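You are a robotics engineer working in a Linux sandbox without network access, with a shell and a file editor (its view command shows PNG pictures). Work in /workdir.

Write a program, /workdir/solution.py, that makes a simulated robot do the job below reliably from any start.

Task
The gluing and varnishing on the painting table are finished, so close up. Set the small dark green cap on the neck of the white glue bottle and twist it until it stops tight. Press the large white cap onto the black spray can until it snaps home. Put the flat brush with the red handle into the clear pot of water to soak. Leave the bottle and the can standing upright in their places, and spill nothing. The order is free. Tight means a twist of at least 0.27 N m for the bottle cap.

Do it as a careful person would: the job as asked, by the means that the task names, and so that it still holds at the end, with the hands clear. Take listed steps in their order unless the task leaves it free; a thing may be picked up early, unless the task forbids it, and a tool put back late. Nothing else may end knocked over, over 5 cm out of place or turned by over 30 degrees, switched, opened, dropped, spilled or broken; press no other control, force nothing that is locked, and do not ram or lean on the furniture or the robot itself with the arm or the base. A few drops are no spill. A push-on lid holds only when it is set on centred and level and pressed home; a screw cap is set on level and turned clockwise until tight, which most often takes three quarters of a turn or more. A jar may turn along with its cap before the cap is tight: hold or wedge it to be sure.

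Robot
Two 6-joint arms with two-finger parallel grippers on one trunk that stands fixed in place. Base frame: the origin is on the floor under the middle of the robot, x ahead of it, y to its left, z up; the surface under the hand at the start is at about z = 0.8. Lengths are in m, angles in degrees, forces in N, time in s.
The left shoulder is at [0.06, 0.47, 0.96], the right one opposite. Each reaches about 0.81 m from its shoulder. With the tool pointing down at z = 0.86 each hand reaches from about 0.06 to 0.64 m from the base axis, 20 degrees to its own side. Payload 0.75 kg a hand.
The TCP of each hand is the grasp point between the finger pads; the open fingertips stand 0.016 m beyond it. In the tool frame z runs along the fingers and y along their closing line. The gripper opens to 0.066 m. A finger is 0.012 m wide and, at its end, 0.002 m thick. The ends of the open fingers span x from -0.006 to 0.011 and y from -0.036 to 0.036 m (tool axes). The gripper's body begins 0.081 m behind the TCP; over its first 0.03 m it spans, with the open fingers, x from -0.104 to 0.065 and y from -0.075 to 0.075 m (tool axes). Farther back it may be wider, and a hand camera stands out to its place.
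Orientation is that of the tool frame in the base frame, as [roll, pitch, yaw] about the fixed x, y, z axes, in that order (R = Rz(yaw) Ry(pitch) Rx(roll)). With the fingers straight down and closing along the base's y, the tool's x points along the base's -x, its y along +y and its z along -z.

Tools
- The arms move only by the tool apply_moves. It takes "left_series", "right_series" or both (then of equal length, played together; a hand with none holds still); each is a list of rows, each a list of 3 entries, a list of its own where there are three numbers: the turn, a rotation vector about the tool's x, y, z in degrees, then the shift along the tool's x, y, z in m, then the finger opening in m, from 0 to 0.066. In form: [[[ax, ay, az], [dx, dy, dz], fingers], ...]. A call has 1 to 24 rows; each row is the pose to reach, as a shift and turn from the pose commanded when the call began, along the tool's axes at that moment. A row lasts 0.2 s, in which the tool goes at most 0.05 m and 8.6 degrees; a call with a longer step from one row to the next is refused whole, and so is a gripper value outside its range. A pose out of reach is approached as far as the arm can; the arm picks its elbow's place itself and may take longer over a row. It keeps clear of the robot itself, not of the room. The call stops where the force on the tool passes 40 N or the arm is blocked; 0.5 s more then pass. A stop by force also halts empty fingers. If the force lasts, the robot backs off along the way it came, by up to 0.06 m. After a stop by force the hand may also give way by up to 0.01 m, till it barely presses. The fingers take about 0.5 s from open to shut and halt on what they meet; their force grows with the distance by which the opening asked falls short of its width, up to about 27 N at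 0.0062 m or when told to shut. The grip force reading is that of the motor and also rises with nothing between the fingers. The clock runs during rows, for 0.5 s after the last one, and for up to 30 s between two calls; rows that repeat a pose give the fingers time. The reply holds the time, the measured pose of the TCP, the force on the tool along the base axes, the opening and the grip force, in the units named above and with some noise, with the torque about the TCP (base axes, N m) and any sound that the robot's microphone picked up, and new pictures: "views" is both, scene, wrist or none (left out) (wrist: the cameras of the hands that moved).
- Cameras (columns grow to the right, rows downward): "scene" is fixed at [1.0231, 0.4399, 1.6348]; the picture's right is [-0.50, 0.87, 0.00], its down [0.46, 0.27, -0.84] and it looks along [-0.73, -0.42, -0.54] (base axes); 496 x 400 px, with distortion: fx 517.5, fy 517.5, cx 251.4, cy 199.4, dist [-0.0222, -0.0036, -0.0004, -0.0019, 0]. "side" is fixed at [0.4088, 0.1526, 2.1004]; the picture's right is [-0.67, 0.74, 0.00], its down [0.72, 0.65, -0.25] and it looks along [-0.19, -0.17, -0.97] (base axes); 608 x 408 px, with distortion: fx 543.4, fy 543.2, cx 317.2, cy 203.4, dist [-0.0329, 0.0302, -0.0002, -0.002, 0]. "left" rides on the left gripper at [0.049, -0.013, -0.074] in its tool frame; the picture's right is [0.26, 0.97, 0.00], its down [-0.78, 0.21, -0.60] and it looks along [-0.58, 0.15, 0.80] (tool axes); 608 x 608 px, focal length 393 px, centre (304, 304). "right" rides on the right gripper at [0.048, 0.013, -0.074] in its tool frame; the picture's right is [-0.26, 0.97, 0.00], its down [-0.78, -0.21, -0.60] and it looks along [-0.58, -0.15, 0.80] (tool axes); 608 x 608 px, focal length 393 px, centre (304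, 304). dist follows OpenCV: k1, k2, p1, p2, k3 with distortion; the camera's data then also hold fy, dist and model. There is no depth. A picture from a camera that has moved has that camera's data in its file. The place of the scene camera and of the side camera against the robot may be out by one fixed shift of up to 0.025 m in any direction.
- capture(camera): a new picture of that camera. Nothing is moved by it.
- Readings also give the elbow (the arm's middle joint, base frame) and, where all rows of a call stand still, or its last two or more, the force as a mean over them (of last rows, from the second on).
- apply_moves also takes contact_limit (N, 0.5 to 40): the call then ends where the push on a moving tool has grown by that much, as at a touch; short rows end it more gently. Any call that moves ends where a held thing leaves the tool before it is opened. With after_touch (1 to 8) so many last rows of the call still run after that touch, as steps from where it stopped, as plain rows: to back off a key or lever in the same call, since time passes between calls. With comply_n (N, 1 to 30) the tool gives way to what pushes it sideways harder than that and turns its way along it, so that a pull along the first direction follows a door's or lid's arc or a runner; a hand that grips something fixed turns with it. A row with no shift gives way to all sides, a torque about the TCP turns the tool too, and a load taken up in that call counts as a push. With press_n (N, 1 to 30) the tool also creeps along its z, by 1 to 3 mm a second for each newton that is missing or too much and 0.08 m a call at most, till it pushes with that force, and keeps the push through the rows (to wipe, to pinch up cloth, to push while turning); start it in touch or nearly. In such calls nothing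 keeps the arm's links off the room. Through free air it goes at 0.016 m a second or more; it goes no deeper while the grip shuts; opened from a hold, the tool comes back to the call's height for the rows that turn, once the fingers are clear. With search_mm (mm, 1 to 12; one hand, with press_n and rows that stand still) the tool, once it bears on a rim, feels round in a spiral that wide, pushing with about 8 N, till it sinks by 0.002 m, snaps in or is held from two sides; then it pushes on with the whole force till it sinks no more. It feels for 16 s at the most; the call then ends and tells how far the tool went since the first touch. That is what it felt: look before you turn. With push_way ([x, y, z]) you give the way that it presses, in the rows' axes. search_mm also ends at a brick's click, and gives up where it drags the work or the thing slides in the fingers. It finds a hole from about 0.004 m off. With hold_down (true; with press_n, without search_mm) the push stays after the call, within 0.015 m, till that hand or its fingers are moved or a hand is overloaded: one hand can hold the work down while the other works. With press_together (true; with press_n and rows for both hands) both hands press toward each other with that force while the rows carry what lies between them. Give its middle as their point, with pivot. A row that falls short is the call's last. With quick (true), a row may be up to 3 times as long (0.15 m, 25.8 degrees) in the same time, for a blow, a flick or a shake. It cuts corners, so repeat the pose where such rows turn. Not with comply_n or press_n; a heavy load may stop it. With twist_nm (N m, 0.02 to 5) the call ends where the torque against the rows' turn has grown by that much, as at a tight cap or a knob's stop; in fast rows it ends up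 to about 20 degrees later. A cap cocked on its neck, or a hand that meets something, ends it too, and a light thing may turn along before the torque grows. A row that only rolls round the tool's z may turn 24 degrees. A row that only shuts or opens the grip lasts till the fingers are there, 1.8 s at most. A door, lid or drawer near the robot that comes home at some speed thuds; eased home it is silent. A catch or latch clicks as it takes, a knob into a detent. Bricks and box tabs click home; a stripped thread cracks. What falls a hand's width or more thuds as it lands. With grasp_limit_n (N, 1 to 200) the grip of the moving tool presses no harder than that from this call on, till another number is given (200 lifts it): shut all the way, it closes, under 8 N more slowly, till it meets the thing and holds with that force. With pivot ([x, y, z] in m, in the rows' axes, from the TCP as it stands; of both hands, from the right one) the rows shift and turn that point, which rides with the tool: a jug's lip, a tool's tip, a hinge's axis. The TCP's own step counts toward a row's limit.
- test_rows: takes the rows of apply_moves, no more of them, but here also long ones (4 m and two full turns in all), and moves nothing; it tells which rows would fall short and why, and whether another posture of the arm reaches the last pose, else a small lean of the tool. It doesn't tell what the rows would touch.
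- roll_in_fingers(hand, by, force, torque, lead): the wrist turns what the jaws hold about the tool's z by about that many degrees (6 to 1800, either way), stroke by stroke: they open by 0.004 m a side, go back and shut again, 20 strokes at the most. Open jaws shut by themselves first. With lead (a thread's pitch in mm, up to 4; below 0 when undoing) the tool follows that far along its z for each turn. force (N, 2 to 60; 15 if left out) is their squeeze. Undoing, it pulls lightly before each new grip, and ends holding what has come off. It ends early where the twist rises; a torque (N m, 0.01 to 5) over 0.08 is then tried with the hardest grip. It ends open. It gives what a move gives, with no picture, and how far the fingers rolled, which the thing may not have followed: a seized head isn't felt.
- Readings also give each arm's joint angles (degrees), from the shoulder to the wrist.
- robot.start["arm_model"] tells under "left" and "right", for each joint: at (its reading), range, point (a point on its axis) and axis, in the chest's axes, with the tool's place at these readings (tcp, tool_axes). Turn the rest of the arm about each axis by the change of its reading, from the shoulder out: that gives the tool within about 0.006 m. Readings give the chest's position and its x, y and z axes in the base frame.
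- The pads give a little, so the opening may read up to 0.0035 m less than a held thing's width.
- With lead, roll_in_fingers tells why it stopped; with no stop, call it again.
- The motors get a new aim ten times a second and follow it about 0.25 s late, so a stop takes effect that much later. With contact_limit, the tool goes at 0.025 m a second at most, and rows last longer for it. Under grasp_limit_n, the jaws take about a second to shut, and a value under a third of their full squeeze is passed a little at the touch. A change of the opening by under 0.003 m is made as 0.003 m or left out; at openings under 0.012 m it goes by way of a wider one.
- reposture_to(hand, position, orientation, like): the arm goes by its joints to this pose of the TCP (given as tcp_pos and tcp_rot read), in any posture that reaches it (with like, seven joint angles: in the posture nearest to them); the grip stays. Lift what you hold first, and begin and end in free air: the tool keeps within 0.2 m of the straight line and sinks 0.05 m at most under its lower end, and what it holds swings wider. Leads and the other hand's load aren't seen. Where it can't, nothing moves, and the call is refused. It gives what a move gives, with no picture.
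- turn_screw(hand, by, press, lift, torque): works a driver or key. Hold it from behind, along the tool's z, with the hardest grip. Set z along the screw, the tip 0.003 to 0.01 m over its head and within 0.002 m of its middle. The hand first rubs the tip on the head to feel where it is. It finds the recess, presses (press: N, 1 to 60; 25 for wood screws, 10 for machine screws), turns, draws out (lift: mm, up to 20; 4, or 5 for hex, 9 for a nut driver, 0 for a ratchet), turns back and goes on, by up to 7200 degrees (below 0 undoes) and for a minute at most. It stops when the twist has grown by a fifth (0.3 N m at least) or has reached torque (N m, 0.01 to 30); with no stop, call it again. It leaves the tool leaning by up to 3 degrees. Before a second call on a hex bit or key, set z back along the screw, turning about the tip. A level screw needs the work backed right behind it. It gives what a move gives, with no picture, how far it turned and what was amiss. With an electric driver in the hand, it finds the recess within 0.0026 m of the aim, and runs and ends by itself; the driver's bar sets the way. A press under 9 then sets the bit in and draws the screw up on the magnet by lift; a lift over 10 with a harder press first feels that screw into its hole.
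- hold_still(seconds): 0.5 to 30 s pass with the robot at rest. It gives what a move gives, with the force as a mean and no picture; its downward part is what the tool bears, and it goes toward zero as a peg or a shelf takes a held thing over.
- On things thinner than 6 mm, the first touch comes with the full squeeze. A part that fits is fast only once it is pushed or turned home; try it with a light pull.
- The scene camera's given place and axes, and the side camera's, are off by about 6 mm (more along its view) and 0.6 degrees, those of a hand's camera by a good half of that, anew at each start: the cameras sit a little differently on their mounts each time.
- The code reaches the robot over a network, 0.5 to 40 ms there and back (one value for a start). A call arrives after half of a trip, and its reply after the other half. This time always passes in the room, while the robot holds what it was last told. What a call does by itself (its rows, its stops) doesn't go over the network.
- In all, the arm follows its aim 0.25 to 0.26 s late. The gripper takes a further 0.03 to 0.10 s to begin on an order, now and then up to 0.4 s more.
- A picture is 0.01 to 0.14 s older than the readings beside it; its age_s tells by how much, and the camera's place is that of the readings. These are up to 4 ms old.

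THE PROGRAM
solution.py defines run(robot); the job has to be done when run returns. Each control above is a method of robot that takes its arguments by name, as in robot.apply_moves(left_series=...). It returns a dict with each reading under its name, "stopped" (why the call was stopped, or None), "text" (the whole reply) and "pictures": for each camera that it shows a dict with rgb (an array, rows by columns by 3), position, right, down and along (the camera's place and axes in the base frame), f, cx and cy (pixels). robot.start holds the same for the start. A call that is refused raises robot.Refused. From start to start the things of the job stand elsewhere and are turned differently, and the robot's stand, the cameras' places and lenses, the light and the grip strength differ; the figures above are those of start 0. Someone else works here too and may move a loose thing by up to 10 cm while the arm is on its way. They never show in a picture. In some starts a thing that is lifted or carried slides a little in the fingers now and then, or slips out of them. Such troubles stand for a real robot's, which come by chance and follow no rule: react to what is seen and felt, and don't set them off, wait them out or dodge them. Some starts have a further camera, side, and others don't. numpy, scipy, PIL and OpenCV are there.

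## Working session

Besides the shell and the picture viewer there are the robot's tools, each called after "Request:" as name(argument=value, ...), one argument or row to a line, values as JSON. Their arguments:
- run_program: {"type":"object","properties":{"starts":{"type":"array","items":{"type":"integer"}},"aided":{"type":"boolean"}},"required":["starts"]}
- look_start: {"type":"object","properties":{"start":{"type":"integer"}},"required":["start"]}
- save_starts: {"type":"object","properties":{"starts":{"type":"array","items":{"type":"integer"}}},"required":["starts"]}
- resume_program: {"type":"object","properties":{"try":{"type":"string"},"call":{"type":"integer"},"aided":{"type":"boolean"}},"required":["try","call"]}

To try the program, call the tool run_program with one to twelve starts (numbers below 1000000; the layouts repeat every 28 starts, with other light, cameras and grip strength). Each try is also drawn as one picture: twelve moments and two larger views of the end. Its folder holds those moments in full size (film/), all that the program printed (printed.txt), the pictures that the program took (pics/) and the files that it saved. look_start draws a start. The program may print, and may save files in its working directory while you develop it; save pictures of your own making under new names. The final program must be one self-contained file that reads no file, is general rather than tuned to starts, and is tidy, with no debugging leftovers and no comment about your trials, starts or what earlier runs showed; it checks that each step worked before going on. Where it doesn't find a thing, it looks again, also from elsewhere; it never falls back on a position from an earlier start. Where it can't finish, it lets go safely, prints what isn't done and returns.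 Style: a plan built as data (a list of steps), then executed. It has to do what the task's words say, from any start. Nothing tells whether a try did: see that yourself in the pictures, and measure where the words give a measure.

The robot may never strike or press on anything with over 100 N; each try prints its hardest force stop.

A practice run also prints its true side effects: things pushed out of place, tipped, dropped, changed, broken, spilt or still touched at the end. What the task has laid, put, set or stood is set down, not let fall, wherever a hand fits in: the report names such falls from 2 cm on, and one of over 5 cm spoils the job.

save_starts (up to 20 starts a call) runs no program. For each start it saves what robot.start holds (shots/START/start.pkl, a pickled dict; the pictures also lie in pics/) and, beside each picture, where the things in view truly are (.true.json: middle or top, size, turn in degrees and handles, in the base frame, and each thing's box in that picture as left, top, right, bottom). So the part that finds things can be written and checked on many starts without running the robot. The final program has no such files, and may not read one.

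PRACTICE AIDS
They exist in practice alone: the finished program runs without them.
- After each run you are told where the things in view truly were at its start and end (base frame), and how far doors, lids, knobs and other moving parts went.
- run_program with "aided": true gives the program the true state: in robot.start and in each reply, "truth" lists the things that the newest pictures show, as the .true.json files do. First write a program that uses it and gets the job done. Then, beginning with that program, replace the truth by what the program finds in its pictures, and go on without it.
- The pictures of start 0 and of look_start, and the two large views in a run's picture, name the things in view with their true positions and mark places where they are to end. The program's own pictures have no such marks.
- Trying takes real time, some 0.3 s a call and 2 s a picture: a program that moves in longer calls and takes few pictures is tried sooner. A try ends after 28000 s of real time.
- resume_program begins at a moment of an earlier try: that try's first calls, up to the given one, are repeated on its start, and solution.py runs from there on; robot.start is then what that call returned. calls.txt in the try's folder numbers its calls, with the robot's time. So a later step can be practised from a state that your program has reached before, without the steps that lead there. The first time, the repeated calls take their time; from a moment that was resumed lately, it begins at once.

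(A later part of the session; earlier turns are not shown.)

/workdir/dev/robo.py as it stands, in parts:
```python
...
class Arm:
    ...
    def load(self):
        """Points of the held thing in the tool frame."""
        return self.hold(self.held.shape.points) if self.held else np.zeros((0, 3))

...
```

View /workdir/runs/049_start157/film.png

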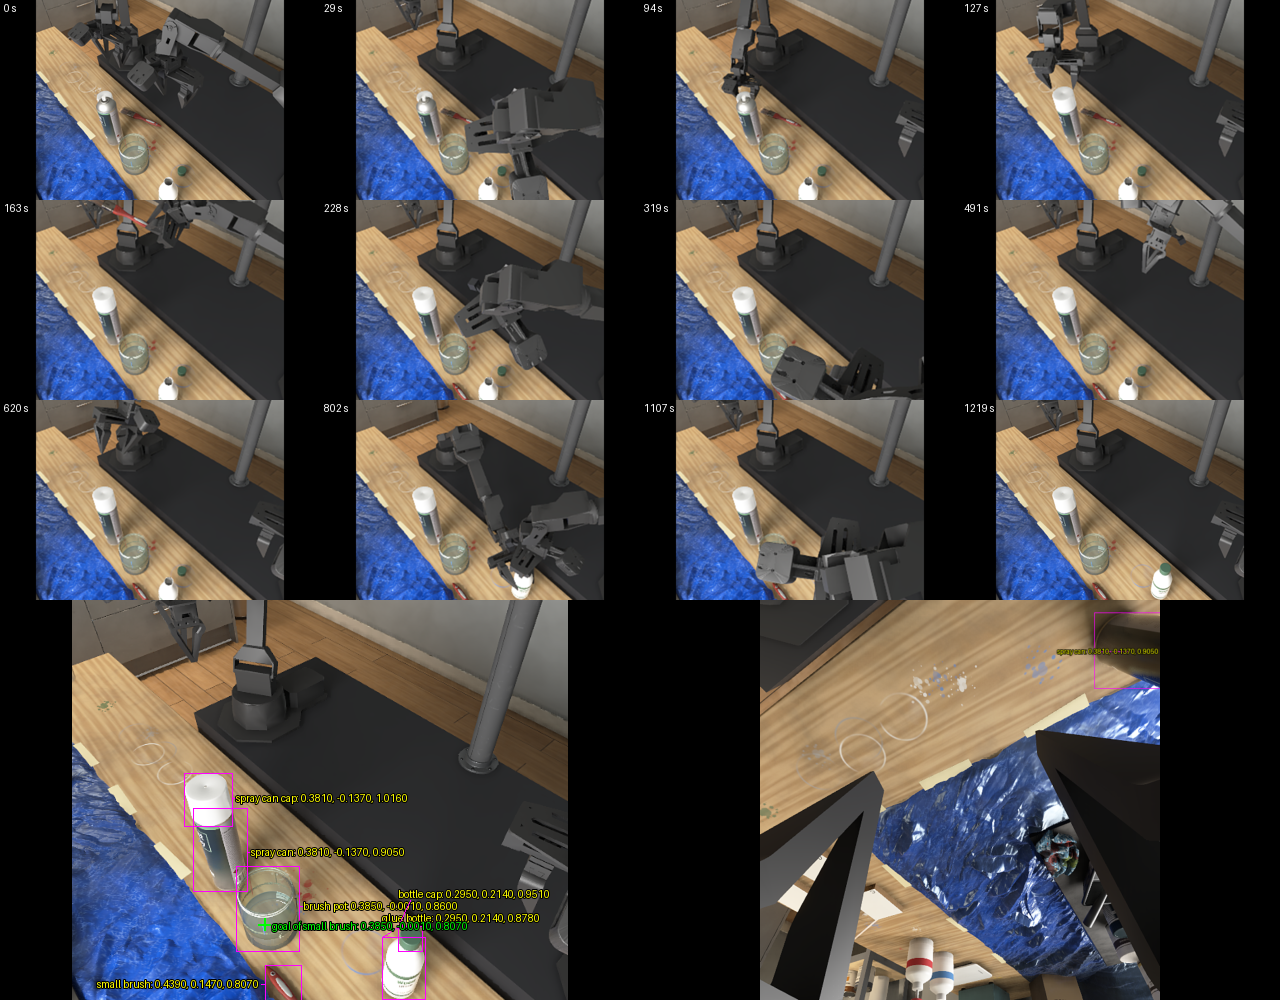

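```bash
cd /workdir/dev; sed -n '/^ *12[0-9] /,/^40[0-9] /p' /workdir/runs/049_start161/dev.txt | grep -v "LOCATE\|sweep\|route" | cut -c1-170 | awk 'NR<75'
```

```text
120 reach left [0.4223, 0.2593, 0.983] calls 3 err [0.6, 0.1, 1.3] [0.1, 0.3, -0.1] q [30.0, 13.0, 88.0, 0.0, 79.0, 0.0]
122 reach left [0.4223, 0.2593, 0.958] calls 2 err [1.1, -0.4, -0.5] [0.1, -0.4, 0.1] q [30.0, 13.0, 92.0, 0.0, 74.0, -0.0]
123 jaws left 0.0 -> 0.0232 at [0.4212, 0.2596, 0.9582]
126 reach left [0.4212, 0.2596, 0.9702] calls 3 err [-0.1, 0.1, 1.7] [-0.2, 0.4, -0.0] q [30.0, 13.0, 90.0, -0.0, 76.0, 0.0]
127 hold bottle sup 0.82 p [-0.1, -0.5, 158.1] change [-2.6, -0.8, 0.9] [0.2, -0.8, -0.0] w 0.0232 truth ([0.421, 0.26, 0.889], -50.0, 1)
128    >> apply_moves ['stopped in row 4 (left hand): the held thing left the tool; the commanded pose is now the measured one']
128 !!!!! Trouble('stopped in row 4 (left hand): the held thing left the tool; the commanded pose is now the measured one')
128 ===== make_safe 229.0
129 jaws left 0.048 -> 0.0481 at [0.4217, 0.2596, 1.0]
131 reach left [0.4208, 0.2599, 1.06] calls 2 err [0.0, 0.6, 1.7] [-0.0, 0.7, -0.0] q [30.0, 11.0, 76.0, -0.0, 93.0, -0.0]
166 ===== park 302.6
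166 ===== bring_bottle 302.6
168 locate bottle 1 True sup 0.65 p [0.4226, 0.2598, 0.7998] moved [0.9, -0.4, 2.0] err [1.6, -0.2]
170 reach left [0.4247, 0.2586, 0.9818] calls 2 err [-1.4, 0.6, 0.3] [0.1, -0.1, 0.0] q [30.0, 13.0, 87.0, 0.0, 79.0, -0.0]
171 locate bottle 1 True sup 0.69 p [0.4221, 0.2599, 0.8017] moved [-0.5, 0.1, 1.9] err [1.1, -0.1]
176 reach left [0.4242, 0.2587, 0.9837] calls 5 err [-0.0, -0.0, -1.1] [-0.2, -0.1, 0.1] q [30.0, 13.0, 88.0, -0.0, 79.0, 0.0]
178 reach left [0.4242, 0.2587, 0.9587] calls 2 err [0.1, -0.6, -0.1] [0.2, -0.1, 0.1] q [30.0, 14.0, 91.0, 0.0, 75.0, -0.0]
179 jaws left 0.0 -> 0.0229 at [0.4238, 0.2589, 0.9583]
182 reach left [0.4238, 0.2589, 0.9703] calls 3 err [-1.0, 0.3, 0.3] [-0.1, -0.0, -0.0] q [30.0, 14.0, 89.0, 0.0, 77.0, -0.0]
183 hold bottle sup 0.79 p [-0.1, -0.3, 158.5] change [-2.2, -0.7, 1.9] [0.3, -0.8, 0.0] w 0.0229 truth ([0.423, 0.259, 0.89], -46.0, 1)
184 reach left [0.423, 0.2594, 1.0012] calls 1 err [0.8, 0.3, -1.2] [0.1, -0.2, -0.1] q [30.0, 12.0, 85.0, 0.0, 83.0, 0.0]
185 hold bottle sup 0.79 p [-0.9, -0.3, 157.8] change [-1.3, -0.1, -1.7] [0.0, -1.0, 0.0] w 0.0229 truth ([0.421, 0.261, 0.922], -46.0, 1)
187 reach left [0.4117, 0.2437, 0.9995] calls 2 err [-0.9, -0.6, -0.5] [0.1, -0.0, -0.3] q [33.0, 13.0, 85.0, 0.0, 84.0, 3.0]
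188 hold bottle sup 0.79 p [-0.5, 0.2, 157.7] change [0.4, 0.5, -0.0] [-0.2, 0.2, -0.0] w 0.0229 truth ([0.409, 0.244, 0.92], -46.0, 1)
190 reach left [0.3867, 0.2139, 0.9994] calls 2 err [-0.7, -0.5, 0.8] [0.0, 0.0, -0.0] q [38.0, 12.0, 86.0, 0.0, 83.0, 8.0]
191 hold bottle sup 0.76 p [-0.9, -0.4, 156.2] change [-0.4, -0.7, -1.6] [0.3, -0.4, 0.0] w 0.0229 truth ([0.384, 0.214, 0.918], -46.0, 0)
194 reach left [0.3614, 0.1839, 0.9996] calls 3 err [1.0, 0.5, -2.4] [-0.0, -0.2, 0.2] q [43.0, 12.0, 86.0, 0.0, 83.0, 13.0]
195 hold bottle sup 0.82 p [-1.2, -0.6, 156.4] change [-0.6, -0.2, -1.6] [0.2, -0.5, 0.0] w 0.0229 truth ([0.359, 0.186, 0.921], -47.0, 1)
197 reach left [0.3369, 0.1533, 0.9981] calls 2 err [0.3, -0.4, -0.1] [0.1, 0.2, 0.0] q [49.0, 14.0, 84.0, 0.0, 84.0, 19.0]
198 hold bottle sup 0.78 p [-1.0, -0.6, 157.4] change [0.3, -0.0, 1.0] [-0.1, 0.3, -0.0] w 0.0229 truth ([0.333, 0.155, 0.917], -46.0, 1)
199 reach left [0.3243, 0.1385, 0.9986] calls 1 err [-0.0, 0.9, 0.4] [-0.1, 0.0, -0.1] q [51.0, 14.0, 83.0, 0.0, 84.0, 21.0]
200 hold bottle sup 0.75 p [-0.8, -0.1, 157.9] change [0.5, 0.6, 1.0] [-0.3, 0.4, -0.0] w 0.0229 truth ([0.322, 0.141, 0.917], -46.0, 1)
201 hold bottle sup 0.74 p [-0.8, 0.0, 157.9] change [-0.0, 0.1, 0.0] [-0.1, 0.0, -0.0] w 0.0229 truth ([0.322, 0.141, 0.917], -46.0, 1)
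203 reach left [0.3238, 0.1389, 0.9626] calls 2 err [-0.3, -0.9, 0.1] [-0.1, -0.1, 0.0] q [51.0, 15.0, 89.0, 0.0, 77.0, 21.0]
205 jaws left 0.048 -> 0.0481 at [0.3233, 0.1369, 0.9579]
207 reach left [0.3244, 0.1375, 0.9996] calls 2 err [0.2, 0.2, -0.8] [-0.3, 0.2, -0.1] q [51.0, 14.0, 83.0, 0.0, 84.0, 21.0]
208 locate bottle 1 True sup 0.71 p [0.3212, 0.1394, 0.8027] moved [-0.4, -0.9, 1.0] err [-0.8, -0.6]
208 ===== take_bottle_cap 354.7
211 locate bottle cap 1 True sup 0.79 p [0.3382, 0.2287, 0.7993] moved [-0.5, -1.4, -1.3] err [-1.8, -1.3]
214 reach left [0.3382, 0.2287, 0.8393] calls 3 err [-0.2, -1.9, 1.6] [0.4, 0.1, -0.2] q [41.0, 16.0, 115.0, -0.0, 50.0, -99.0]
215 locate bottle cap 1 True sup 0.83 p [0.3378, 0.2283, 0.799] moved [-0.3, -0.4, -0.3] err [-2.2, -1.7]
216 reach left [0.3378, 0.2283, 0.839] calls 1 err [-0.4, 0.0, 0.3] [0.1, 0.2, 0.2] q [41.0, 16.0, 114.0, -0.0, 50.0, -100.0]
218 reach left [0.3378, 0.2283, 0.819] calls 2 err [-0.2, 0.6, -0.5] [-0.2, 0.0, 0.3] q [41.0, 18.0, 115.0, 0.0, 46.0, -100.0]
219 jaws left 0.0 -> 0.0281 at [0.3382, 0.2282, 0.8191]
221 reach left [0.3382, 0.2282, 0.8441] calls 2 err [1.0, 0.4, 0.0] [0.2, -0.2, -0.1] q [41.0, 15.0, 114.0, 0.0, 51.0, -100.0]
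222 hold bottle cap sup 0.95 p [0.9, 0.0, 20.4] change [1.1, 0.3, 0.3] [0.3, -1.4, 0.0] w 0.0281 truth ([0.341, 0.23, 0.834], -90.0, 0)
222 ===== set_bottle_cap 372.4
225 hold bottle cap sup 0.93 p [0.9, 0.0, 20.7] change [-0.1, 0.0, 0.1] [-0.4, -5.9, -0.0] w 0.0281 truth ([0.349, 0.144, 1.018], 0.0, 1)
225 locate bottle 1 True sup 0.77 p [0.3202, 0.1391, 0.8024] moved [-1.1, -0.2, -0.3] err [-1.8, -0.9]
227 reach left [0.3254, 0.1419, 0.9959] calls 2 err [0.5, -0.8, 0.1] [0.1, 0.1, -0.2] q [51.0, 13.0, 86.0, 0.0, 82.0, -0.0]
228 hold bottle cap sup 0.92 p [1.3, 0.1, 21.4] change [0.2, -0.1, -0.1] [0.1, 0.3, -0.0] w 0.0281 truth ([0.323, 0.143, 0.984], 0.0, 0)
228 gone? bottle 0 0.88 ([0.322, 0.14, 0.878], -46.0, 0)
230 reach left [0.3255, 0.1418, 0.9848] calls 2 err [0.3, -0.4, -1.8] [0.1, -0.2, -0.1] q [51.0, 13.0, 87.0, -0.0, 80.0, -0.0]
231 press (2,) p [0.3258, 0.1411, 0.9787] F [1.1, -2.3, 6.1] Mz 0.06 q6 0
232 press (3,) p [0.3255, 0.141, 0.9776] F [1.2, -2.0, 6.1] Mz 0.02 q6 -1
233 press (4,) p [0.3252, 0.1414, 0.9775] F [6.6, -8.1, 12.0] Mz -0.03 q6 -1
236 reach left [0.3252, 0.1414, 0.9845] calls 3 err [-0.2, 0.6, 1.3] [0.1, 0.0, -0.2] q [51.0, 13.0, 87.0, 0.0, 79.0, -0.0]
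240 reach left [0.3203, 0.138, 0.9825] calls 4 err [-0.6, 0.0, 1.6] [-0.6, -0.2, -0.3] q [52.0, 13.0, 88.0, -1.0, 79.0, 1.0]
241 press (2,) p [0.3212, 0.1372, 0.9772] F [10.8, -12.4, 8.3] Mz 0.03 q6 1
242 press (3,) p [0.3203, 0.1377, 0.9771] F [0.4, -1.0, 0.5] Mz -0.08 q6 1
243 press (4,) p [0.3204, 0.1377, 0.9771] F [-1.1, 0.4, 6.8] Mz 0.0 q6 1
248 reach left [0.3204, 0.1377, 0.9845] calls 5 err [0.4, -0.9, 1.1] [0.1, 0.2, 0.1] q [52.0, 13.0, 87.0, 0.0, 79.0, 0.0]
251 reach left [0.3198, 0.1385, 0.9825] calls 3 err [-0.3, 0.6, 0.5] [-0.2, -0.5, -0.1] q [52.0, 13.0, 88.0, -0.0, 78.0, 1.0]
252 press (2,) p [0.3216, 0.1383, 0.9771] F [11.4, -13.6, 6.0] Mz -0.02 q6 0
253 press (3,) p [0.321, 0.1391, 0.977] F [6.0, -6.5, 6.9] Mz -0.03 q6 0
254 press (4,) p [0.3207, 0.1391, 0.9766] F [2.0, -1.3, 9.6] Mz -0.04 q6 1
257 reach left [0.3207, 0.1391, 0.9845] calls 3 err [1.2, 0.1, 2.6] [0.1, 1.0, -0.1] q [52.0, 13.0, 87.0, -0.0, 80.0, 0.0]
260 reach left [0.3204, 0.1371, 0.9825] calls 3 err [-0.4, -0.5, 0.5] [0.0, 0.1, 0.0] q [52.0, 13.0, 87.0, -0.0, 79.0, 0.0]
261 press (2,) p [0.3194, 0.1373, 0.9771] F [10.3, -12.4, 8.8] Mz 0.0 q6 1
262 press (3,) p [0.3195, 0.1371, 0.9771] F [9.4, -10.9, 9.4] Mz 0.02 q6 0
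263 press (4,) p [0.3192, 0.1376, 0.9773] F [-6.9, 6.9, -1.8] Mz 0.01 q6 0
264 reach left [0.3192, 0.1376, 0.9845] calls 1 err [-0.9, 0.9, 0.5] [0.0, -0.2, -0.1] q [52.0, 13.0, 88.0, -0.0, 79.0, 0.0]
266 reach left [0.321, 0.139, 0.9825] calls 2 err [0.4, 0.5, 0.7] [-0.5, 0.4, -0.2] q [52.0, 13.0, 88.0, -1.0, 79.0, 1.0]
267 press (2,) p [0.3214, 0.1395, 0.9771] F [5.9, -7.4, 14.5] Mz -0.02 q6 0
```

```bash
cd /workdir/dev; cat dbg.py
```

```text
"""dev hooks: logs estimates against the truth, checkpoints"""
import robo,pickle,os,time,traceback,numpy as np,cv2
from robo import *
from harness import Proxy
NM={'bottle':'glue bottle','bottle cap':'bottle cap','can':'spray can','can cap':'spray can cap','pot':'brush pot','brush':'small brush'}
def tr(r,name):
    t=r.truth.get(NM[name]); return t and (t['centre'],t.get('yaw'),t.get('tilt'))
def hook(r):
    last={}
    bf=robo.best_fit
    def best_fit(fits):
        o=bf(fits); last['fit']=o; return o
    robo.best_fit=best_fit
    loc=Scene.locate
    def locate(s,thing,views):
        b=thing.pose; ok=loc(s,thing,views); p,sup=last['fit'][:2]; t=tr(r,thing.name)
        r.say('LOCATE',thing.name+'!EDGE'*isinstance(thing.shape,BrushOnEdge),len(views),ok,'sup',round(sup,2),'p',p and p.p,'moved',b and p and np.round((p.p-b.p)*1e3,1),'err',t and p and np.round((p.p[:2]-t[0][:2])*1e3,1))
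        return ok
    Scene.locate=locate
    sp=Scene.spot
    def spot(s,thing,view):
        b=thing.pose; ok=sp(s,thing,view); p,sup=last['fit']; t=tr(r,thing.name)
        r.say('locate',thing.name,1,ok,'sup',round(sup,2),'p',p.p,'moved',np.round((p.p-b.p)*1e3,1),'err',t and np.round((p.p[:2]-t[0][:2])*1e3,1))
        overlay(r,view,thing.shape,p,'loc_'+thing.name)
        return ok
    Scene.spot=spot
    ch=Scene.check_hold
    def check_hold(s,arm,view):
        b=arm.hold; n=arm.held.name; sh=arm.held.shape
        try: return ch(s,arm,view)
        finally:
            p,sup=last['fit']; h=view.tool.inverse()@p
            r.say('hold',n,'sup',round(sup,2),'p',np.round(h.p*1e3,1),'change',np.round((h.p-b.p)*1e3,1),np.round(to_rotvec(h.R@b.R.T),1),'w',arm.width,'truth',tr(r,n))
            overlay(r,view,sh,p,'hold_'+n)
    Scene.check_hold=check_hold
    pr=Scene.seems_gone
    def seems_gone(s,thing,view):
        o=pr(s,thing,view); r.say('gone?',thing.name,int(o),round(last['fit'][1],2),tr(r,thing.name)); return o
    Scene.seems_gone=seems_gone
    lc=Job.leave_cap
    def leave_cap(s,arm,vessel,height):
        tk=robo.track
        def track(shape,*a):
            o=tk(shape,*a); r.say('presence',vessel.name,'' if shape is vessel.shape else 'capped',round(o[1],2),tr(r,vessel.name)); overlay(r,a[2],shape,o[0],'pres_'+vessel.name+'c'*(shape is not vessel.shape)); return o
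        robo.track=track
        try: return lc(s,arm,vessel,height)
        finally: robo.track=tk
    Job.leave_cap=leave_cap
    ps=Arm.press
    def press(s,*a,**k):
        o=ps(s,*a,**k); r.say('press',a[:2],'p',s.pose.p,'F',s.force,'Mz',s.moment[2],'q6',round(s.q[5])); return o
    Arm.press=press
    def wrap(f):
        def g(J):
            r.say('=====',f.__name__,r.last['time_s']); save(r,J,False)
            try: return f(J)
            except Exception as e: r.say('!!!!!',repr(e) if isinstance(e,Trouble) else traceback.format_exc()); raise
            finally:
                if f.__name__=='dip_brush' and 'fit' in last: r.say('brush fit',last['fit'][1],last['fit'][0].p,tr(r,'brush'))
        return g
    for t in {id(t):t for t in PLAN}.values(): t.steps=[wrap(f) for f in t.steps]
    Scene.make_safe=wrap(Scene.make_safe)
    sn=Scene.snap
    def snap(s,arm):
        last['view']=sn(s,arm); return last['view']
    Scene.snap=snap
    re=Arm.reach
    def reach(s,goal,*a,**k):
        n=r.n; o=re(s,goal,*a,**k); e=goal.offset_to(s.pose)
        r.say('reach',s.name,goal.p,'calls',r.n-n,'err',np.round(e[:3]*1e3,1),np.round(e[3:],1),'q',np.round(s.q)); return o
    Arm.reach=reach
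    rp=Arm.reposture
    def reposture(s,q):
        q0=s.q; t=r.last['time_s']
        try: rp(s,q)
        finally: r.say('reposture',s.name,np.round(q0),'->',np.round(q),'err',np.round(s.q-q,1),'dt',r.last['time_s']-t)
    Arm.reposture=reposture
    jw=Arm.jaws
    def jaws(s,o,**k):
        jw(s,o,**k); r.say('jaws',s.name,o,'->',s.width,'at',s.pose.p)
    Arm.jaws=jaws
def overlay(r,v,sh,pose,tag):
    im=v.rgb[...,::-1].copy(); im[v.free==0]=im[v.free==0]//2+np.uint8([60,0,0])
    uv=v.project(sh.outline((pose.inverse()@v.pose).p)[0],pose)
    for u in uv.clip(-1e4,1e4): cv2.circle(im,tuple(int(k) for k in np.rint(u*8)),9,(0,0,255),-1,cv2.LINE_AA,3)
    os.makedirs('ov',exist_ok=True); cv2.imwrite('ov/%03d_%s.jpg'%(r.n,tag.replace(' ','_')),im)
def save(r,S,say=True):
    S.robot=None; an=S.angles; S.angles=None
    for x in S.arms: x.robot=None
    pickle.dump((S,r.n,r.start,r.truth),open('ck_%03d.pkl'%r.n,'wb')); S.robot=r; S.angles=an
    for x in S.arms: x.robot=r
    if say: r.say('checkpoint',r.n)
def restore(r,f):
    S,r.n,r.start,r.truth=pickle.load(open(f,'rb')); S.robot=r; S.angles=cycle(OTHER_ANGLES); next(S.angles)
    for x in S.arms: x.robot=r
    return S
def state(r,a,*names):
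    r.say('   ',a.name,'p',a.pose.p,'F',a.force,'M',a.moment,'w',a.width,'q6',round(a.q[5],1),*[tr(r,n) for n in names])
def guard(r,f):
    try: f()
    except Exception: r.say(traceback.format_exc())
    r.say('END',r.last['time_s'],'grip',max(l.get('left_grasp_force',0) for l in r.log),max(l.get('right_grasp_force',0) for l in r.log))
    r.save()
```

```bash
cd /workdir/dev; cat > t27.py <<'EOF'
import pickle,sys,numpy as np
run,a,b=sys.argv[1],int(sys.argv[2]),int(sys.argv[3])
log=pickle.load(open('/workdir/runs/'+run+'/log.pkl','rb'))
prev=None
for l in log:
    if a<=l['n']<=b and l.get('truth'):
        T={t['name']:t for t in l['truth']}
        print(l['n'],l['call'],*[(k,T[k]['centre'],T[k].get('tilt')) for k in ('glue bottle','bottle cap') if k in T])
EOF
python t27.py 049_start161 222 480 | cut -c1-150| head -40; grep -n "press (4,)\|press (2,)\|press (3,)" /workdir/runs/049_start161/dev.txt | awk '{print $0}' | cut -c1-100 | awk 'NR%3==0' | head -30
```

```text
222 capture ('glue bottle', [0.322, 0.14, 0.878], 0) ('bottle cap', [0.341, 0.23, 0.834], 0)
223 apply_moves ('glue bottle', [0.322, 0.14, 0.878], 0) ('bottle cap', [0.355, 0.148, 1.016], 3)
224 apply_moves ('glue bottle', [0.322, 0.14, 0.878], 0) ('bottle cap', [0.349, 0.144, 1.018], 1)
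225 capture ('glue bottle', [0.322, 0.14, 0.878], 0) ('bottle cap', [0.349, 0.144, 1.018], 1)
226 apply_moves ('glue bottle', [0.322, 0.14, 0.878], 0) ('bottle cap', [0.325, 0.14, 0.984], 0)
227 apply_moves ('glue bottle', [0.322, 0.14, 0.878], 0) ('bottle cap', [0.323, 0.143, 0.984], 0)
228 capture ('glue bottle', [0.322, 0.14, 0.878], 0) ('bottle cap', [0.323, 0.143, 0.984], 0)
229 apply_moves ('glue bottle', [0.322, 0.14, 0.878], 0) ('bottle cap', [0.323, 0.143, 0.975], 1)
230 apply_moves ('glue bottle', [0.322, 0.14, 0.878], 0) ('bottle cap', [0.323, 0.143, 0.975], 1)
231 apply_moves ('glue bottle', [0.322, 0.14, 0.878], 0) ('bottle cap', [0.324, 0.142, 0.967], 1)
232 apply_moves ('glue bottle', [0.321, 0.14, 0.878], 0) ('bottle cap', [0.324, 0.142, 0.966], 1)
233 apply_moves ('glue bottle', [0.321, 0.14, 0.878], 0) ('bottle cap', [0.324, 0.142, 0.966], 1)
234 apply_moves ('glue bottle', [0.322, 0.14, 0.878], 0) ('bottle cap', [0.321, 0.146, 0.97], 1)
235 apply_moves ('glue bottle', [0.322, 0.14, 0.878], 0) ('bottle cap', [0.323, 0.144, 0.971], 0)
236 apply_moves ('glue bottle', [0.322, 0.14, 0.878], 0) ('bottle cap', [0.324, 0.143, 0.971], 0)
237 apply_moves ('glue bottle', [0.322, 0.14, 0.878], 0) ('bottle cap', [0.321, 0.137, 0.972], 1)
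238 apply_moves ('glue bottle', [0.322, 0.14, 0.878], 0) ('bottle cap', [0.319, 0.137, 0.971], 1)
239 apply_moves ('glue bottle', [0.322, 0.14, 0.878], 0) ('bottle cap', [0.316, 0.14, 0.969], 1)
240 apply_moves ('glue bottle', [0.322, 0.14, 0.878], 0) ('bottle cap', [0.319, 0.139, 0.969], 1)
241 apply_moves ('glue bottle', [0.322, 0.14, 0.878], 0) ('bottle cap', [0.32, 0.138, 0.965], 2)
242 apply_moves ('glue bottle', [0.321, 0.14, 0.878], 0) ('bottle cap', [0.319, 0.139, 0.966], 2)
243 apply_moves ('glue bottle', [0.322, 0.14, 0.878], 0) ('bottle cap', [0.319, 0.139, 0.965], 2)
244 apply_moves ('glue bottle', [0.321, 0.14, 0.878], 0) ('bottle cap', [0.319, 0.139, 0.965], 1)
245 apply_moves ('glue bottle', [0.321, 0.141, 0.879], 1) ('bottle cap', [0.318, 0.141, 0.966], 1)
246 apply_moves ('glue bottle', [0.322, 0.14, 0.878], 0) ('bottle cap', [0.318, 0.14, 0.966], 1)
247 apply_moves ('glue bottle', [0.322, 0.14, 0.878], 0) ('bottle cap', [0.319, 0.137, 0.968], 0)
248 apply_moves ('glue bottle', [0.322, 0.14, 0.878], 0) ('bottle cap', [0.318, 0.138, 0.972], 0)
249 apply_moves ('glue bottle', [0.322, 0.14, 0.878], 0) ('bottle cap', [0.32, 0.138, 0.973], 1)
250 apply_moves ('glue bottle', [0.322, 0.14, 0.878], 0) ('bottle cap', [0.317, 0.14, 0.97], 1)
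251 apply_moves ('glue bottle', [0.322, 0.14, 0.878], 0) ('bottle cap', [0.319, 0.14, 0.97], 1)
252 apply_moves ('glue bottle', [0.322, 0.14, 0.878], 0) ('bottle cap', [0.32, 0.139, 0.965], 2)
253 apply_moves ('glue bottle', [0.322, 0.14, 0.878], 0) ('bottle cap', [0.32, 0.14, 0.965], 2)
254 apply_moves ('glue bottle', [0.322, 0.14, 0.878], 0) ('bottle cap', [0.319, 0.14, 0.965], 2)
255 apply_moves ('glue bottle', [0.321, 0.141, 0.879], 1) ('bottle cap', [0.317, 0.142, 0.966], 1)
256 apply_moves ('glue bottle', [0.322, 0.14, 0.878], 0) ('bottle cap', [0.316, 0.142, 0.968], 1)
257 apply_moves ('glue bottle', [0.322, 0.14, 0.878], 0) ('bottle cap', [0.318, 0.141, 0.97], 1)
258 apply_moves ('glue bottle', [0.322, 0.14, 0.878], 0) ('bottle cap', [0.321, 0.137, 0.97], 1)
259 apply_moves ('glue bottle', [0.322, 0.14, 0.878], 0) ('bottle cap', [0.32, 0.136, 0.97], 1)
260 apply_moves ('glue bottle', [0.322, 0.14, 0.878], 0) ('bottle cap', [0.318, 0.137, 0.97], 1)
261 apply_moves ('glue bottle', [0.322, 0.139, 0.878], 0) ('bottle cap', [0.318, 0.138, 0.965], 1)
118:231 press (2,) p [0.3258, 0.1411, 0.9787] F [1.1, -2.3, 6.1] Mz 0.06 q6 0
123:241 press (2,) p [0.3212, 0.1372, 0.9772] F [10.8, -12.4, 8.3] Mz 0.03 q6 1
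128:252 press (2,) p [0.3216, 0.1383, 0.9771] F [11.4, -13.6, 6.0] Mz -0.02 q6 0
133:261 press (2,) p [0.3194, 0.1373, 0.9771] F [10.3, -12.4, 8.8] Mz 0.0 q6 1
138:267 press (2,) p [0.3214, 0.1395, 0.9771] F [5.9, -7.4, 14.5] Mz -0.02 q6 0
143:277 press (2,) p [0.3194, 0.137, 0.9781] F [9.1, -11.2, 4.1] Mz 0.02 q6 1
148:286 press (2,) p [0.3216, 0.1378, 0.9772] F [7.6, -8.2, 9.3] Mz 0.03 q6 1
153:297 press (2,) p [0.3201, 0.1401, 0.9775] F [10.8, -12.3, 2.4] Mz 0.06 q6 0
158:309 press (2,) p [0.3202, 0.1354, 0.9788] F [9.9, -10.7, 3.8] Mz 0.05 q6 0
163:321 press (2,) p [0.3224, 0.1386, 0.9803] F [11.0, -12.3, 3.2] Mz 0.0 q6 0
168:331 press (2,) p [0.3173, 0.1397, 0.9771] F [10.8, -13.5, 7.1] Mz -0.02 q6 1
173:341 press (2,) p [0.3225, 0.1342, 0.9773] F [3.1, -4.3, 10.5] Mz 0.02 q6 0
178:351 press (2,) p [0.3207, 0.1407, 0.9774] F [11.3, -13.0, 3.1] Mz -0.02 q6 0
183:360 press (2,) p [0.3168, 0.1386, 0.9773] F [11.4, -14.5, 7.9] Mz 0.0 q6 0
188:374 press (2,) p [0.3233, 0.1374, 0.9772] F [5.1, -4.5, 13.1] Mz -0.03 q6 -1
193:383 press (2,) p [0.319, 0.1403, 0.9771] F [11.4, -14.0, 5.3] Mz 0.0 q6 0
198:395 press (2,) p [0.3206, 0.1345, 0.9776] F [2.3, -2.7, 6.8] Mz 0.01 q6 1
230:479 press (2,) p [0.3308, 0.1368, 0.9811] F [1.9, -0.3, 6.9] Mz 0.02 q6 -1
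235:488 press (2,) p [0.3244, 0.1354, 0.9771] F [9.9, -12.4, 9.8] Mz 0.05 q6 0
240:497 press (2,) p [0.3237, 0.1357, 0.9772] F [11.3, -12.4, 9.2] Mz 0.0 q6 1
245:508 press (2,) p [0.3248, 0.1338, 0.9772] F [11.0, -12.2, 9.4] Mz 0.01 q6 0
250:517 press (2,) p [0.3251, 0.1369, 0.9733] F [5.5, -5.4, 5.6] Mz 0.02 q6 0Traceback (most recent call last):
  File "/workdir/dev/t27.py", line 8, in <module>
    print(l['n'],l['call'],*[(k,T[k]['centre'],T[k].get('tilt')) for k in ('glue bottle','bottle cap') if k in T])
    ~~~~~^^^^^^^^^^^^^^^^^^^^^^^^^^^^^^^^^^^^^^^^^^^^^^^^^^^^^^^^^^^^^^^^^^^^^^^^^^^^^^^^^^^^^^^^^^^^^^^^^^^^^^^^^
BrokenPipeError: [Errno 32] Broken pipe
```

```bash
cd /workdir/dev; sed -n '/^397 /,/^520 /p' /workdir/runs/049_start161/dev.txt | grep -v "LOCATE\|sweep\|route" | cut -c1-170 | awk 'NR<60'; ls /workdir/runs/049_start161/ov | tr '\n' ' '
```

```text
397 press (4,) p [0.3206, 0.1347, 0.9767] F [6.8, -8.2, 21.2] Mz -0.07 q6 1
397 !!!!! Trouble('the bottle cap did not slip over the neck')
397 ===== make_safe 595.1
401 reach left [0.3206, 0.1347, 0.9967] calls 4 err [0.2, -0.1, -1.2] [0.2, 0.5, -0.3] q [52.0, 13.0, 84.0, -0.0, 83.0, 1.0]
404 hold bottle cap sup 0.95 p [1.0, 0.0, 21.4] change [-0.2, -0.1, -0.0] [0.4, -1.3, 0.0] w 0.0281 truth ([0.327, 0.232, 0.854], -91.0, 1)
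407 reach left [0.3369, 0.2276, 0.8234] calls 3 err [1.2, -0.6, 0.1] [0.3, -0.1, -0.4] q [41.0, 18.0, 115.0, -0.0, 47.0, -99.0]
409 jaws left 0.048 -> 0.0481 at [0.3378, 0.2284, 0.8184]
411 reach left [0.3384, 0.2281, 0.8601] calls 2 err [0.4, 0.8, -1.6] [-0.1, -0.0, -0.2] q [41.0, 13.0, 113.0, -0.0, 54.0, -99.0]
449 ===== park 692.9
449 ===== bring_bottle 692.9
449 ===== take_bottle_cap 692.9
452 locate bottle cap 1 True sup 0.82 p [0.3381, 0.2282, 0.7988] moved [-0.9, -0.8, -0.9] err [-1.9, -1.8]
456 reach left [0.3381, 0.2282, 0.8388] calls 4 err [0.0, 1.3, 2.1] [-0.5, -0.1, -0.1] q [41.0, 16.0, 115.0, 0.0, 49.0, -100.0]
457 locate bottle cap 1 True sup 0.82 p [0.3387, 0.2274, 0.799] moved [0.6, -0.9, 0.2] err [-1.3, -2.6]
462 reach left [0.3387, 0.2274, 0.839] calls 5 err [0.6, -0.6, -2.5] [0.3, 0.2, -0.4] q [41.0, 16.0, 114.0, -0.0, 51.0, -99.0]
464 reach left [0.3387, 0.2274, 0.819] calls 2 err [-1.1, 0.2, 0.3] [-0.5, -0.1, 0.4] q [41.0, 18.0, 115.0, 0.0, 46.0, -100.0]
465 jaws left 0.0 -> 0.0281 at [0.3379, 0.2267, 0.8183]
467 reach left [0.3379, 0.2267, 0.8433] calls 2 err [0.5, -1.0, 0.8] [0.0, -0.0, -0.1] q [41.0, 15.0, 115.0, 0.0, 50.0, -100.0]
468 hold bottle cap sup 0.95 p [1.8, -0.0, 19.4] change [0.7, 0.2, 0.2] [0.3, -1.3, 0.0] w 0.0281 truth ([0.34, 0.23, 0.834], -89.0, 0)
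468 ===== set_bottle_cap 723.5
471 hold bottle cap sup 0.84 p [2.0, 0.1, 21.6] change [0.1, 0.2, 2.1] [-0.2, 0.1, 0.0] w 0.0281 truth ([0.331, 0.116, 1.012], 0.0, 1)
471 locate bottle 1 True sup 0.71 p [0.3231, 0.1375, 0.8019] moved [0.5, -0.6, 2.5] err [-0.9, -0.5]
473 reach left [0.3289, 0.1396, 0.9954] calls 2 err [-0.4, -0.5, 0.9] [-0.0, 0.1, -0.2] q [51.0, 14.0, 84.0, -0.0, 82.0, -0.0]
474 hold bottle cap sup 0.84 p [2.1, 0.1, 21.5] change [0.2, -0.1, -0.1] [0.1, 0.3, -0.0] w 0.0281 truth ([0.326, 0.14, 0.983], 0.0, 0)
474 gone? bottle 0 0.87 ([0.324, 0.138, 0.878], -47.0, 0)
478 reach left [0.3289, 0.1395, 0.9843] calls 4 err [-0.6, -0.2, -1.1] [0.1, -0.4, -0.0] q [51.0, 14.0, 86.0, 0.0, 80.0, -1.0]
479 press (2,) p [0.3308, 0.1368, 0.9811] F [1.9, -0.3, 6.9] Mz 0.02 q6 -1
480 press (3,) p [0.3288, 0.1381, 0.9775] F [-1.7, 0.5, 3.3] Mz -0.03 q6 -1
481 press (4,) p [0.3292, 0.1378, 0.9774] F [3.0, -3.7, 10.1] Mz -0.1 q6 -1
483 reach left [0.3292, 0.1378, 0.9844] calls 2 err [1.0, 0.6, -0.4] [-0.1, 0.4, -0.0] q [51.0, 14.0, 86.0, -0.0, 80.0, -1.0]
487 reach left [0.3244, 0.1352, 0.9824] calls 4 err [0.5, -0.1, 1.7] [-0.2, 0.1, -0.2] q [52.0, 14.0, 87.0, -0.0, 79.0, 0.0]
488 press (2,) p [0.3244, 0.1354, 0.9771] F [9.9, -12.4, 9.8] Mz 0.05 q6 0
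489 press (3,) p [0.3236, 0.136, 0.9773] F [2.0, -3.4, 3.6] Mz 0.01 q6 0
490 press (4,) p [0.3235, 0.1363, 0.9772] F [-3.2, 2.8, 2.0] Mz 0.03 q6 0
493 reach left [0.3235, 0.1363, 0.9844] calls 3 err [-1.7, 0.1, 0.6] [0.1, 0.2, 0.2] q [52.0, 14.0, 86.0, 0.0, 79.0, -0.0]
496 reach left [0.3239, 0.1357, 0.9824] calls 3 err [0.3, 0.2, 2.0] [-0.2, 0.2, -0.4] q [52.0, 14.0, 87.0, -0.0, 79.0, 1.0]
497 press (2,) p [0.3237, 0.1357, 0.9772] F [11.3, -12.4, 9.2] Mz 0.0 q6 1
498 press (3,) p [0.3235, 0.136, 0.9771] F [10.9, -12.6, 10.6] Mz -0.03 q6 1
499 press (4,) p [0.3231, 0.1367, 0.9772] F [-2.4, 2.2, 2.0] Mz -0.01 q6 0
501 reach left [0.3231, 0.1367, 0.9844] calls 2 err [0.2, -0.2, -0.6] [0.0, 0.2, -0.2] q [52.0, 13.0, 87.0, 0.0, 80.0, 0.0]
507 reach left [0.3245, 0.1342, 0.9824] calls 6 err [-0.4, -0.3, 4.0] [0.0, 0.7, -0.5] q [52.0, 15.0, 86.0, 0.0, 79.0, 1.0]
508 press (2,) p [0.3248, 0.1338, 0.9772] F [11.0, -12.2, 9.4] Mz 0.01 q6 0
509 press (3,) p [0.3246, 0.134, 0.9772] F [11.0, -13.4, 10.2] Mz -0.06 q6 0
510 press (4,) p [0.3239, 0.1346, 0.9775] F [-3.9, 6.2, 2.4] Mz 0.0 q6 1
513 reach left [0.3239, 0.1346, 0.9844] calls 3 err [0.1, 0.1, 1.2] [0.1, 0.3, 0.0] q [52.0, 14.0, 86.0, 0.0, 79.0, 0.0]
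516 reach left [0.3251, 0.1361, 0.9824] calls 3 err [-0.6, 0.3, -0.1] [-0.2, 0.1, -0.3] q [52.0, 14.0, 86.0, -0.0, 79.0, 0.0]
517 press (2,) p [0.3251, 0.1369, 0.9733] F [5.5, -5.4, 5.6] Mz 0.02 q6 0
518 press (3,) p [0.3259, 0.1358, 0.9688] F [4.8, -5.5, 9.9] Mz 0.01 q6 0
519 press (1, 5) p [0.3256, 0.1362, 0.9689] F [-1.1, 1.2, 3.6] Mz -0.02 q6 0
520 jaws left 0.048 -> 0.0481 at [0.3249, 0.1371, 0.9684]
035_loc_can_cap.jpg 042_loc_can_cap.jpg 056_hold_can_cap.jpg 058_hold_can_cap.jpg 058_loc_can.jpg 062_hold_can_cap.jpg 073_pres_can.jpg 073_pres_canc.jpg 078_loc_brush.jpg 082_loc_brush.jpg 092_hold_brush.jpg 095_hold_brush.jpg 095_loc_pot.jpg 100_hold_brush.jpg 113_loc_bottle.jpg 117_loc_bottle.jpg 127_hold_bottle.jpg 168_loc_bottle.jpg 171_loc_bottle.jpg 183_hold_bottle.jpg 185_hold_bottle.jpg 188_hold_bottle.jpg 191_hold_bottle.jpg 195_hold_bottle.jpg 198_hold_bottle.jpg 200_hold_bottle.jpg 201_hold_bottle.jpg 208_loc_bottle.jpg 211_loc_bottle_cap.jpg 215_loc_bottle_cap.jpg 222_hold_bottle_cap.jpg 225_hold_bottle_cap.jpg 225_loc_bottle.jpg 228_hold_bottle_cap.jpg 404_hold_bottle_cap.jpg 452_loc_bottle_cap.jpg 457_loc_bottle_cap.jpg 468_hold_bottle_cap.jpg 471_hold_bottle_cap.jpg 471_loc_bottle.jpg 474_hold_bottle_cap.jpg 524_pres_bottle.jpg 524_pres_bottlec.jpg 530_loc_bottle.jpg 535_loc_bottle.jpg 542_loc_bottle.jpg 547_loc_bottle.jpg 585_loc_bottle.jpg 592_loc_bottle.jpg 595_loc_bottle.jpg 607_hold_bottle.jpg 610_hold_bottle.jpg 612_hold_bottle.jpg 615_hold_bottle.jpg 617_hold_bottle.jpg 621_hold_bottle.jpg 625_hold_bottle.jpg 626_hold_bottle.jpg 632_loc_bottle.jpg 
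```

```bash
cd /workdir/dev; cat > t28.py <<'EOF'
import pickle,glob,numpy as np,os
N=0
for d in sorted(glob.glob('/workdir/runs/0[34]*')):
    r=d.split('/')[-1]
    if r[:3] not in ('030','031','032','033','034','035','036','037','039','040','042','049') or not os.path.exists(d+'/log.pkl'): continue
    log=pickle.load(open(d+'/log.pkl','rb')); N+=1
    prev={}
    for i,l in enumerate(log):
        T={t['name']:t for t in l.get('truth') or []}
        drop='left the tool' in str(l.get('stopped'))
        for k,t in T.items():
            if k=='spray nozzle': continue
            if k in prev and 'left_tcp_pos' in l:
                p=np.array(prev[k]['centre']); c=np.array(t['centre'])
                near=min(np.linalg.norm(np.array(l[s+'_tcp_pos'])-c) for s in ('left','right') if l[s+'_gripper_width']<.0655) if any(l[s+'_gripper_width']<.0655 for s in ('left','right')) else 1
                held=any(l[s+'_grasp_force']>15 for s in ('left','right'))
                if drop and (np.linalg.norm(c-p)>.008): print(r,l['n'],'DROP',k,p,'->',c,t.get('tilt'))
                elif abs(c[2]-p[2])<.002 and np.linalg.norm(c-p)>.02 and not held: print(r,l['n'],'moved',k,p,'->',c)
            prev[k]=t
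        if drop: print(r,l['n'],'   drop event',l['time_s'],[(s,l[s+'_tcp_pos']) for s in ('left','right') if s in l['stopped']])
print(N)
EOF
python t28.py | cut -c1-150
```

```text
031_start42 91 moved spray can cap [ 0.355 -0.312  0.828] -> [ 0.389 -0.315  0.827]
033_start47 132 moved small brush [ 0.313 -0.068  0.805] -> [ 0.339 -0.129  0.805]
033_start66 74 moved small brush [ 0.276 -0.118  0.805] -> [ 0.297 -0.033  0.805]
033_start66 162    drop event 328.0 [('left', [0.4616, 0.1971, 0.9753])]
033_start66 367 DROP glue bottle [0.299 0.155 0.892] -> [0.323 0.163 0.878] 0
033_start66 367 DROP bottle cap [0.299 0.156 0.965] -> [0.323 0.163 0.951] 0
033_start66 367    drop event 660.7 [('left', [0.3574, 0.1688, 0.9777])]
033_start66 418 DROP glue bottle [0.322 0.162 0.89 ] -> [0.37  0.177 0.882] 18
033_start66 418 DROP bottle cap [0.322 0.163 0.963] -> [0.39  0.187 0.951] 18
033_start66 418    drop event 756.3 [('left', [0.3838, 0.1762, 0.9788])]
033_start66 419 moved bottle cap [0.39  0.187 0.951] -> [0.347 0.167 0.951]
033_start70 74 moved small brush [ 0.279 -0.055  0.805] -> [0.23  0.004 0.805]
033_start82 122 DROP glue bottle [0.36  0.246 0.889] -> [0.361 0.246 0.878] 0
033_start82 122    drop event 238.5 [('left', [0.3633, 0.2445, 1.0053])]
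034_start86 73 moved small brush [0.31  0.044 0.805] -> [ 0.323 -0.03   0.805]
034_start90 67 moved small brush [ 0.246 -0.034  0.805] -> [0.245 0.012 0.805]
034_start90 69 moved small brush [0.245 0.012 0.805] -> [0.245 0.059 0.805]
034_start93 75 moved small brush [ 0.333 -0.093  0.805] -> [ 0.36  -0.008  0.805]
036_start107 114 DROP small brush [ 0.286 -0.11   0.805] -> [ 0.277 -0.115  0.805] 0
036_start107 114    drop event 197.8 [('left', [0.2698, 0.3501, 1.1617]), ('right', [0.3134, -0.1778, 0.8563])]
036_start109 244 moved small brush [0.314 0.046 0.805] -> [0.318 0.126 0.805]
036_start109 295 DROP small brush [0.319 0.127 0.844] -> [0.314 0.15  0.805] 0
036_start109 295    drop event 653.1 [('left', [0.2958, 0.1755, 0.941])]
036_start111 76 moved small brush [ 0.261 -0.044  0.805] -> [0.264 0.031 0.805]
036_start117 169 DROP spray can cap [ 0.369 -0.249  0.886] -> [ 0.383 -0.191  0.827] 0
036_start117 169    drop event 322.2 [('left', [0.2737, 0.35, 1.1521]), ('right', [0.3593, -0.2804, 0.8339])]
036_start61 69 moved small brush [0.356 0.06  0.805] -> [0.365 0.128 0.805]
036_start64 70 moved small brush [ 0.321 -0.095  0.805] -> [ 0.287 -0.001  0.805]
036_start64 129 DROP small brush [ 0.287 -0.001  0.838] -> [0.291 0.009 0.805] 0
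036_start64 129    drop event 269.2 [('left', [0.2996, 0.0413, 0.9107])]
037_start109 350 DROP glue bottle [0.408 0.144 0.891] -> [0.422 0.156 0.878] 0
037_start109 350 DROP bottle cap [0.407 0.145 0.964] -> [0.422 0.156 0.951] 0
037_start109 350    drop event 573.3 [('left', [0.4188, 0.1693, 0.9778])]
037_start109 410    drop event 677.3 [('left', [0.4262, 0.1675, 0.9751])]
037_start123 71 moved small brush [ 0.278 -0.104  0.805] -> [ 0.244 -0.192  0.805]
037_start127 66 moved small brush [ 0.243 -0.078  0.805] -> [ 0.247 -0.162  0.805]
039_start136 93 moved small brush [0.276 0.167 0.805] -> [0.27  0.098 0.805]
039_start150 70 moved small brush [ 0.276 -0.118  0.805] -> [ 0.287 -0.188  0.805]
040_start135 71 moved small brush [ 0.286 -0.073  0.805] -> [ 0.32  -0.159  0.805]
040_start138 79 DROP small brush [0.261 0.136 0.845] -> [0.26  0.146 0.805] 0
040_start138 79    drop event 154.6 [('left', [0.254, 0.1851, 0.9006])]
040_start138 141 DROP small brush [0.289 0.115 1.056] -> [0.157 0.012 0.468] 95
040_start138 141    drop event 277.0 [('left', [0.3674, 0.0187, 1.1152])]
040_start141 72 moved small brush [ 0.301 -0.006  0.805] -> [ 0.229 -0.01   0.805]
040_start142 70 moved small brush [0.314 0.023 0.805] -> [ 0.326 -0.048  0.805]
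040_start145 67 moved small brush [0.356 0.06  0.805] -> [0.376 0.118 0.805]
040_start146 64 moved small brush [ 0.246 -0.032  0.805] -> [0.257 0.052 0.805]
042_start153 94 DROP small brush [0.371 0.013 1.119] -> [ 0.438 -0.099  0.812] 90
042_start153 94    drop event 205.2 [('left', [0.2704, 0.3485, 1.1638]), ('right', [0.3699, -0.0377, 1.1334])]
049_start157 95 DROP small brush [0.476 0.113 1.076] -> [0.439 0.147 0.807] 13
049_start157 95    drop event 190.2 [('left', [0.4168, 0.0754, 1.1204])]
049_start160 71 moved small brush [ 0.311 -0.117  0.805] -> [ 0.368 -0.2    0.805]
049_start161 128 DROP glue bottle [0.421 0.26  0.889] -> [0.421 0.26  0.878] 0
049_start161 128    drop event 229.0 [('left', [0.4188, 0.2601, 1.003])]
049_start164 71 moved small brush [0.276 0.167 0.805] -> [0.299 0.114 0.805]
049_start166 79 DROP small brush [0.26  0.136 0.845] -> [0.256 0.16  0.805] 0
049_start166 79    drop event 156.0 [('left', [0.2588, 0.1762, 0.925])]
049_start166 121 moved small brush [0.256 0.16  0.805] -> [0.294 0.098 0.805]
049_start166 412 DROP glue bottle [0.316 0.098 0.892] -> [0.324 0.121 0.878] 0
049_start166 412 DROP bottle cap [0.316 0.098 0.964] -> [0.324 0.121 0.951] 0
049_start166 412    drop event 686.6 [('left', [0.3274, 0.1278, 0.9815])]
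049_start167 86 DROP small brush [ 0.26  -0.043  0.846] -> [0.281 0.037 0.805] 0
049_start167 86    drop event 165.7 [('left', [0.2693, 0.3474, 1.1599]), ('right', [0.2989, -0.0333, 0.9974])]
101
```

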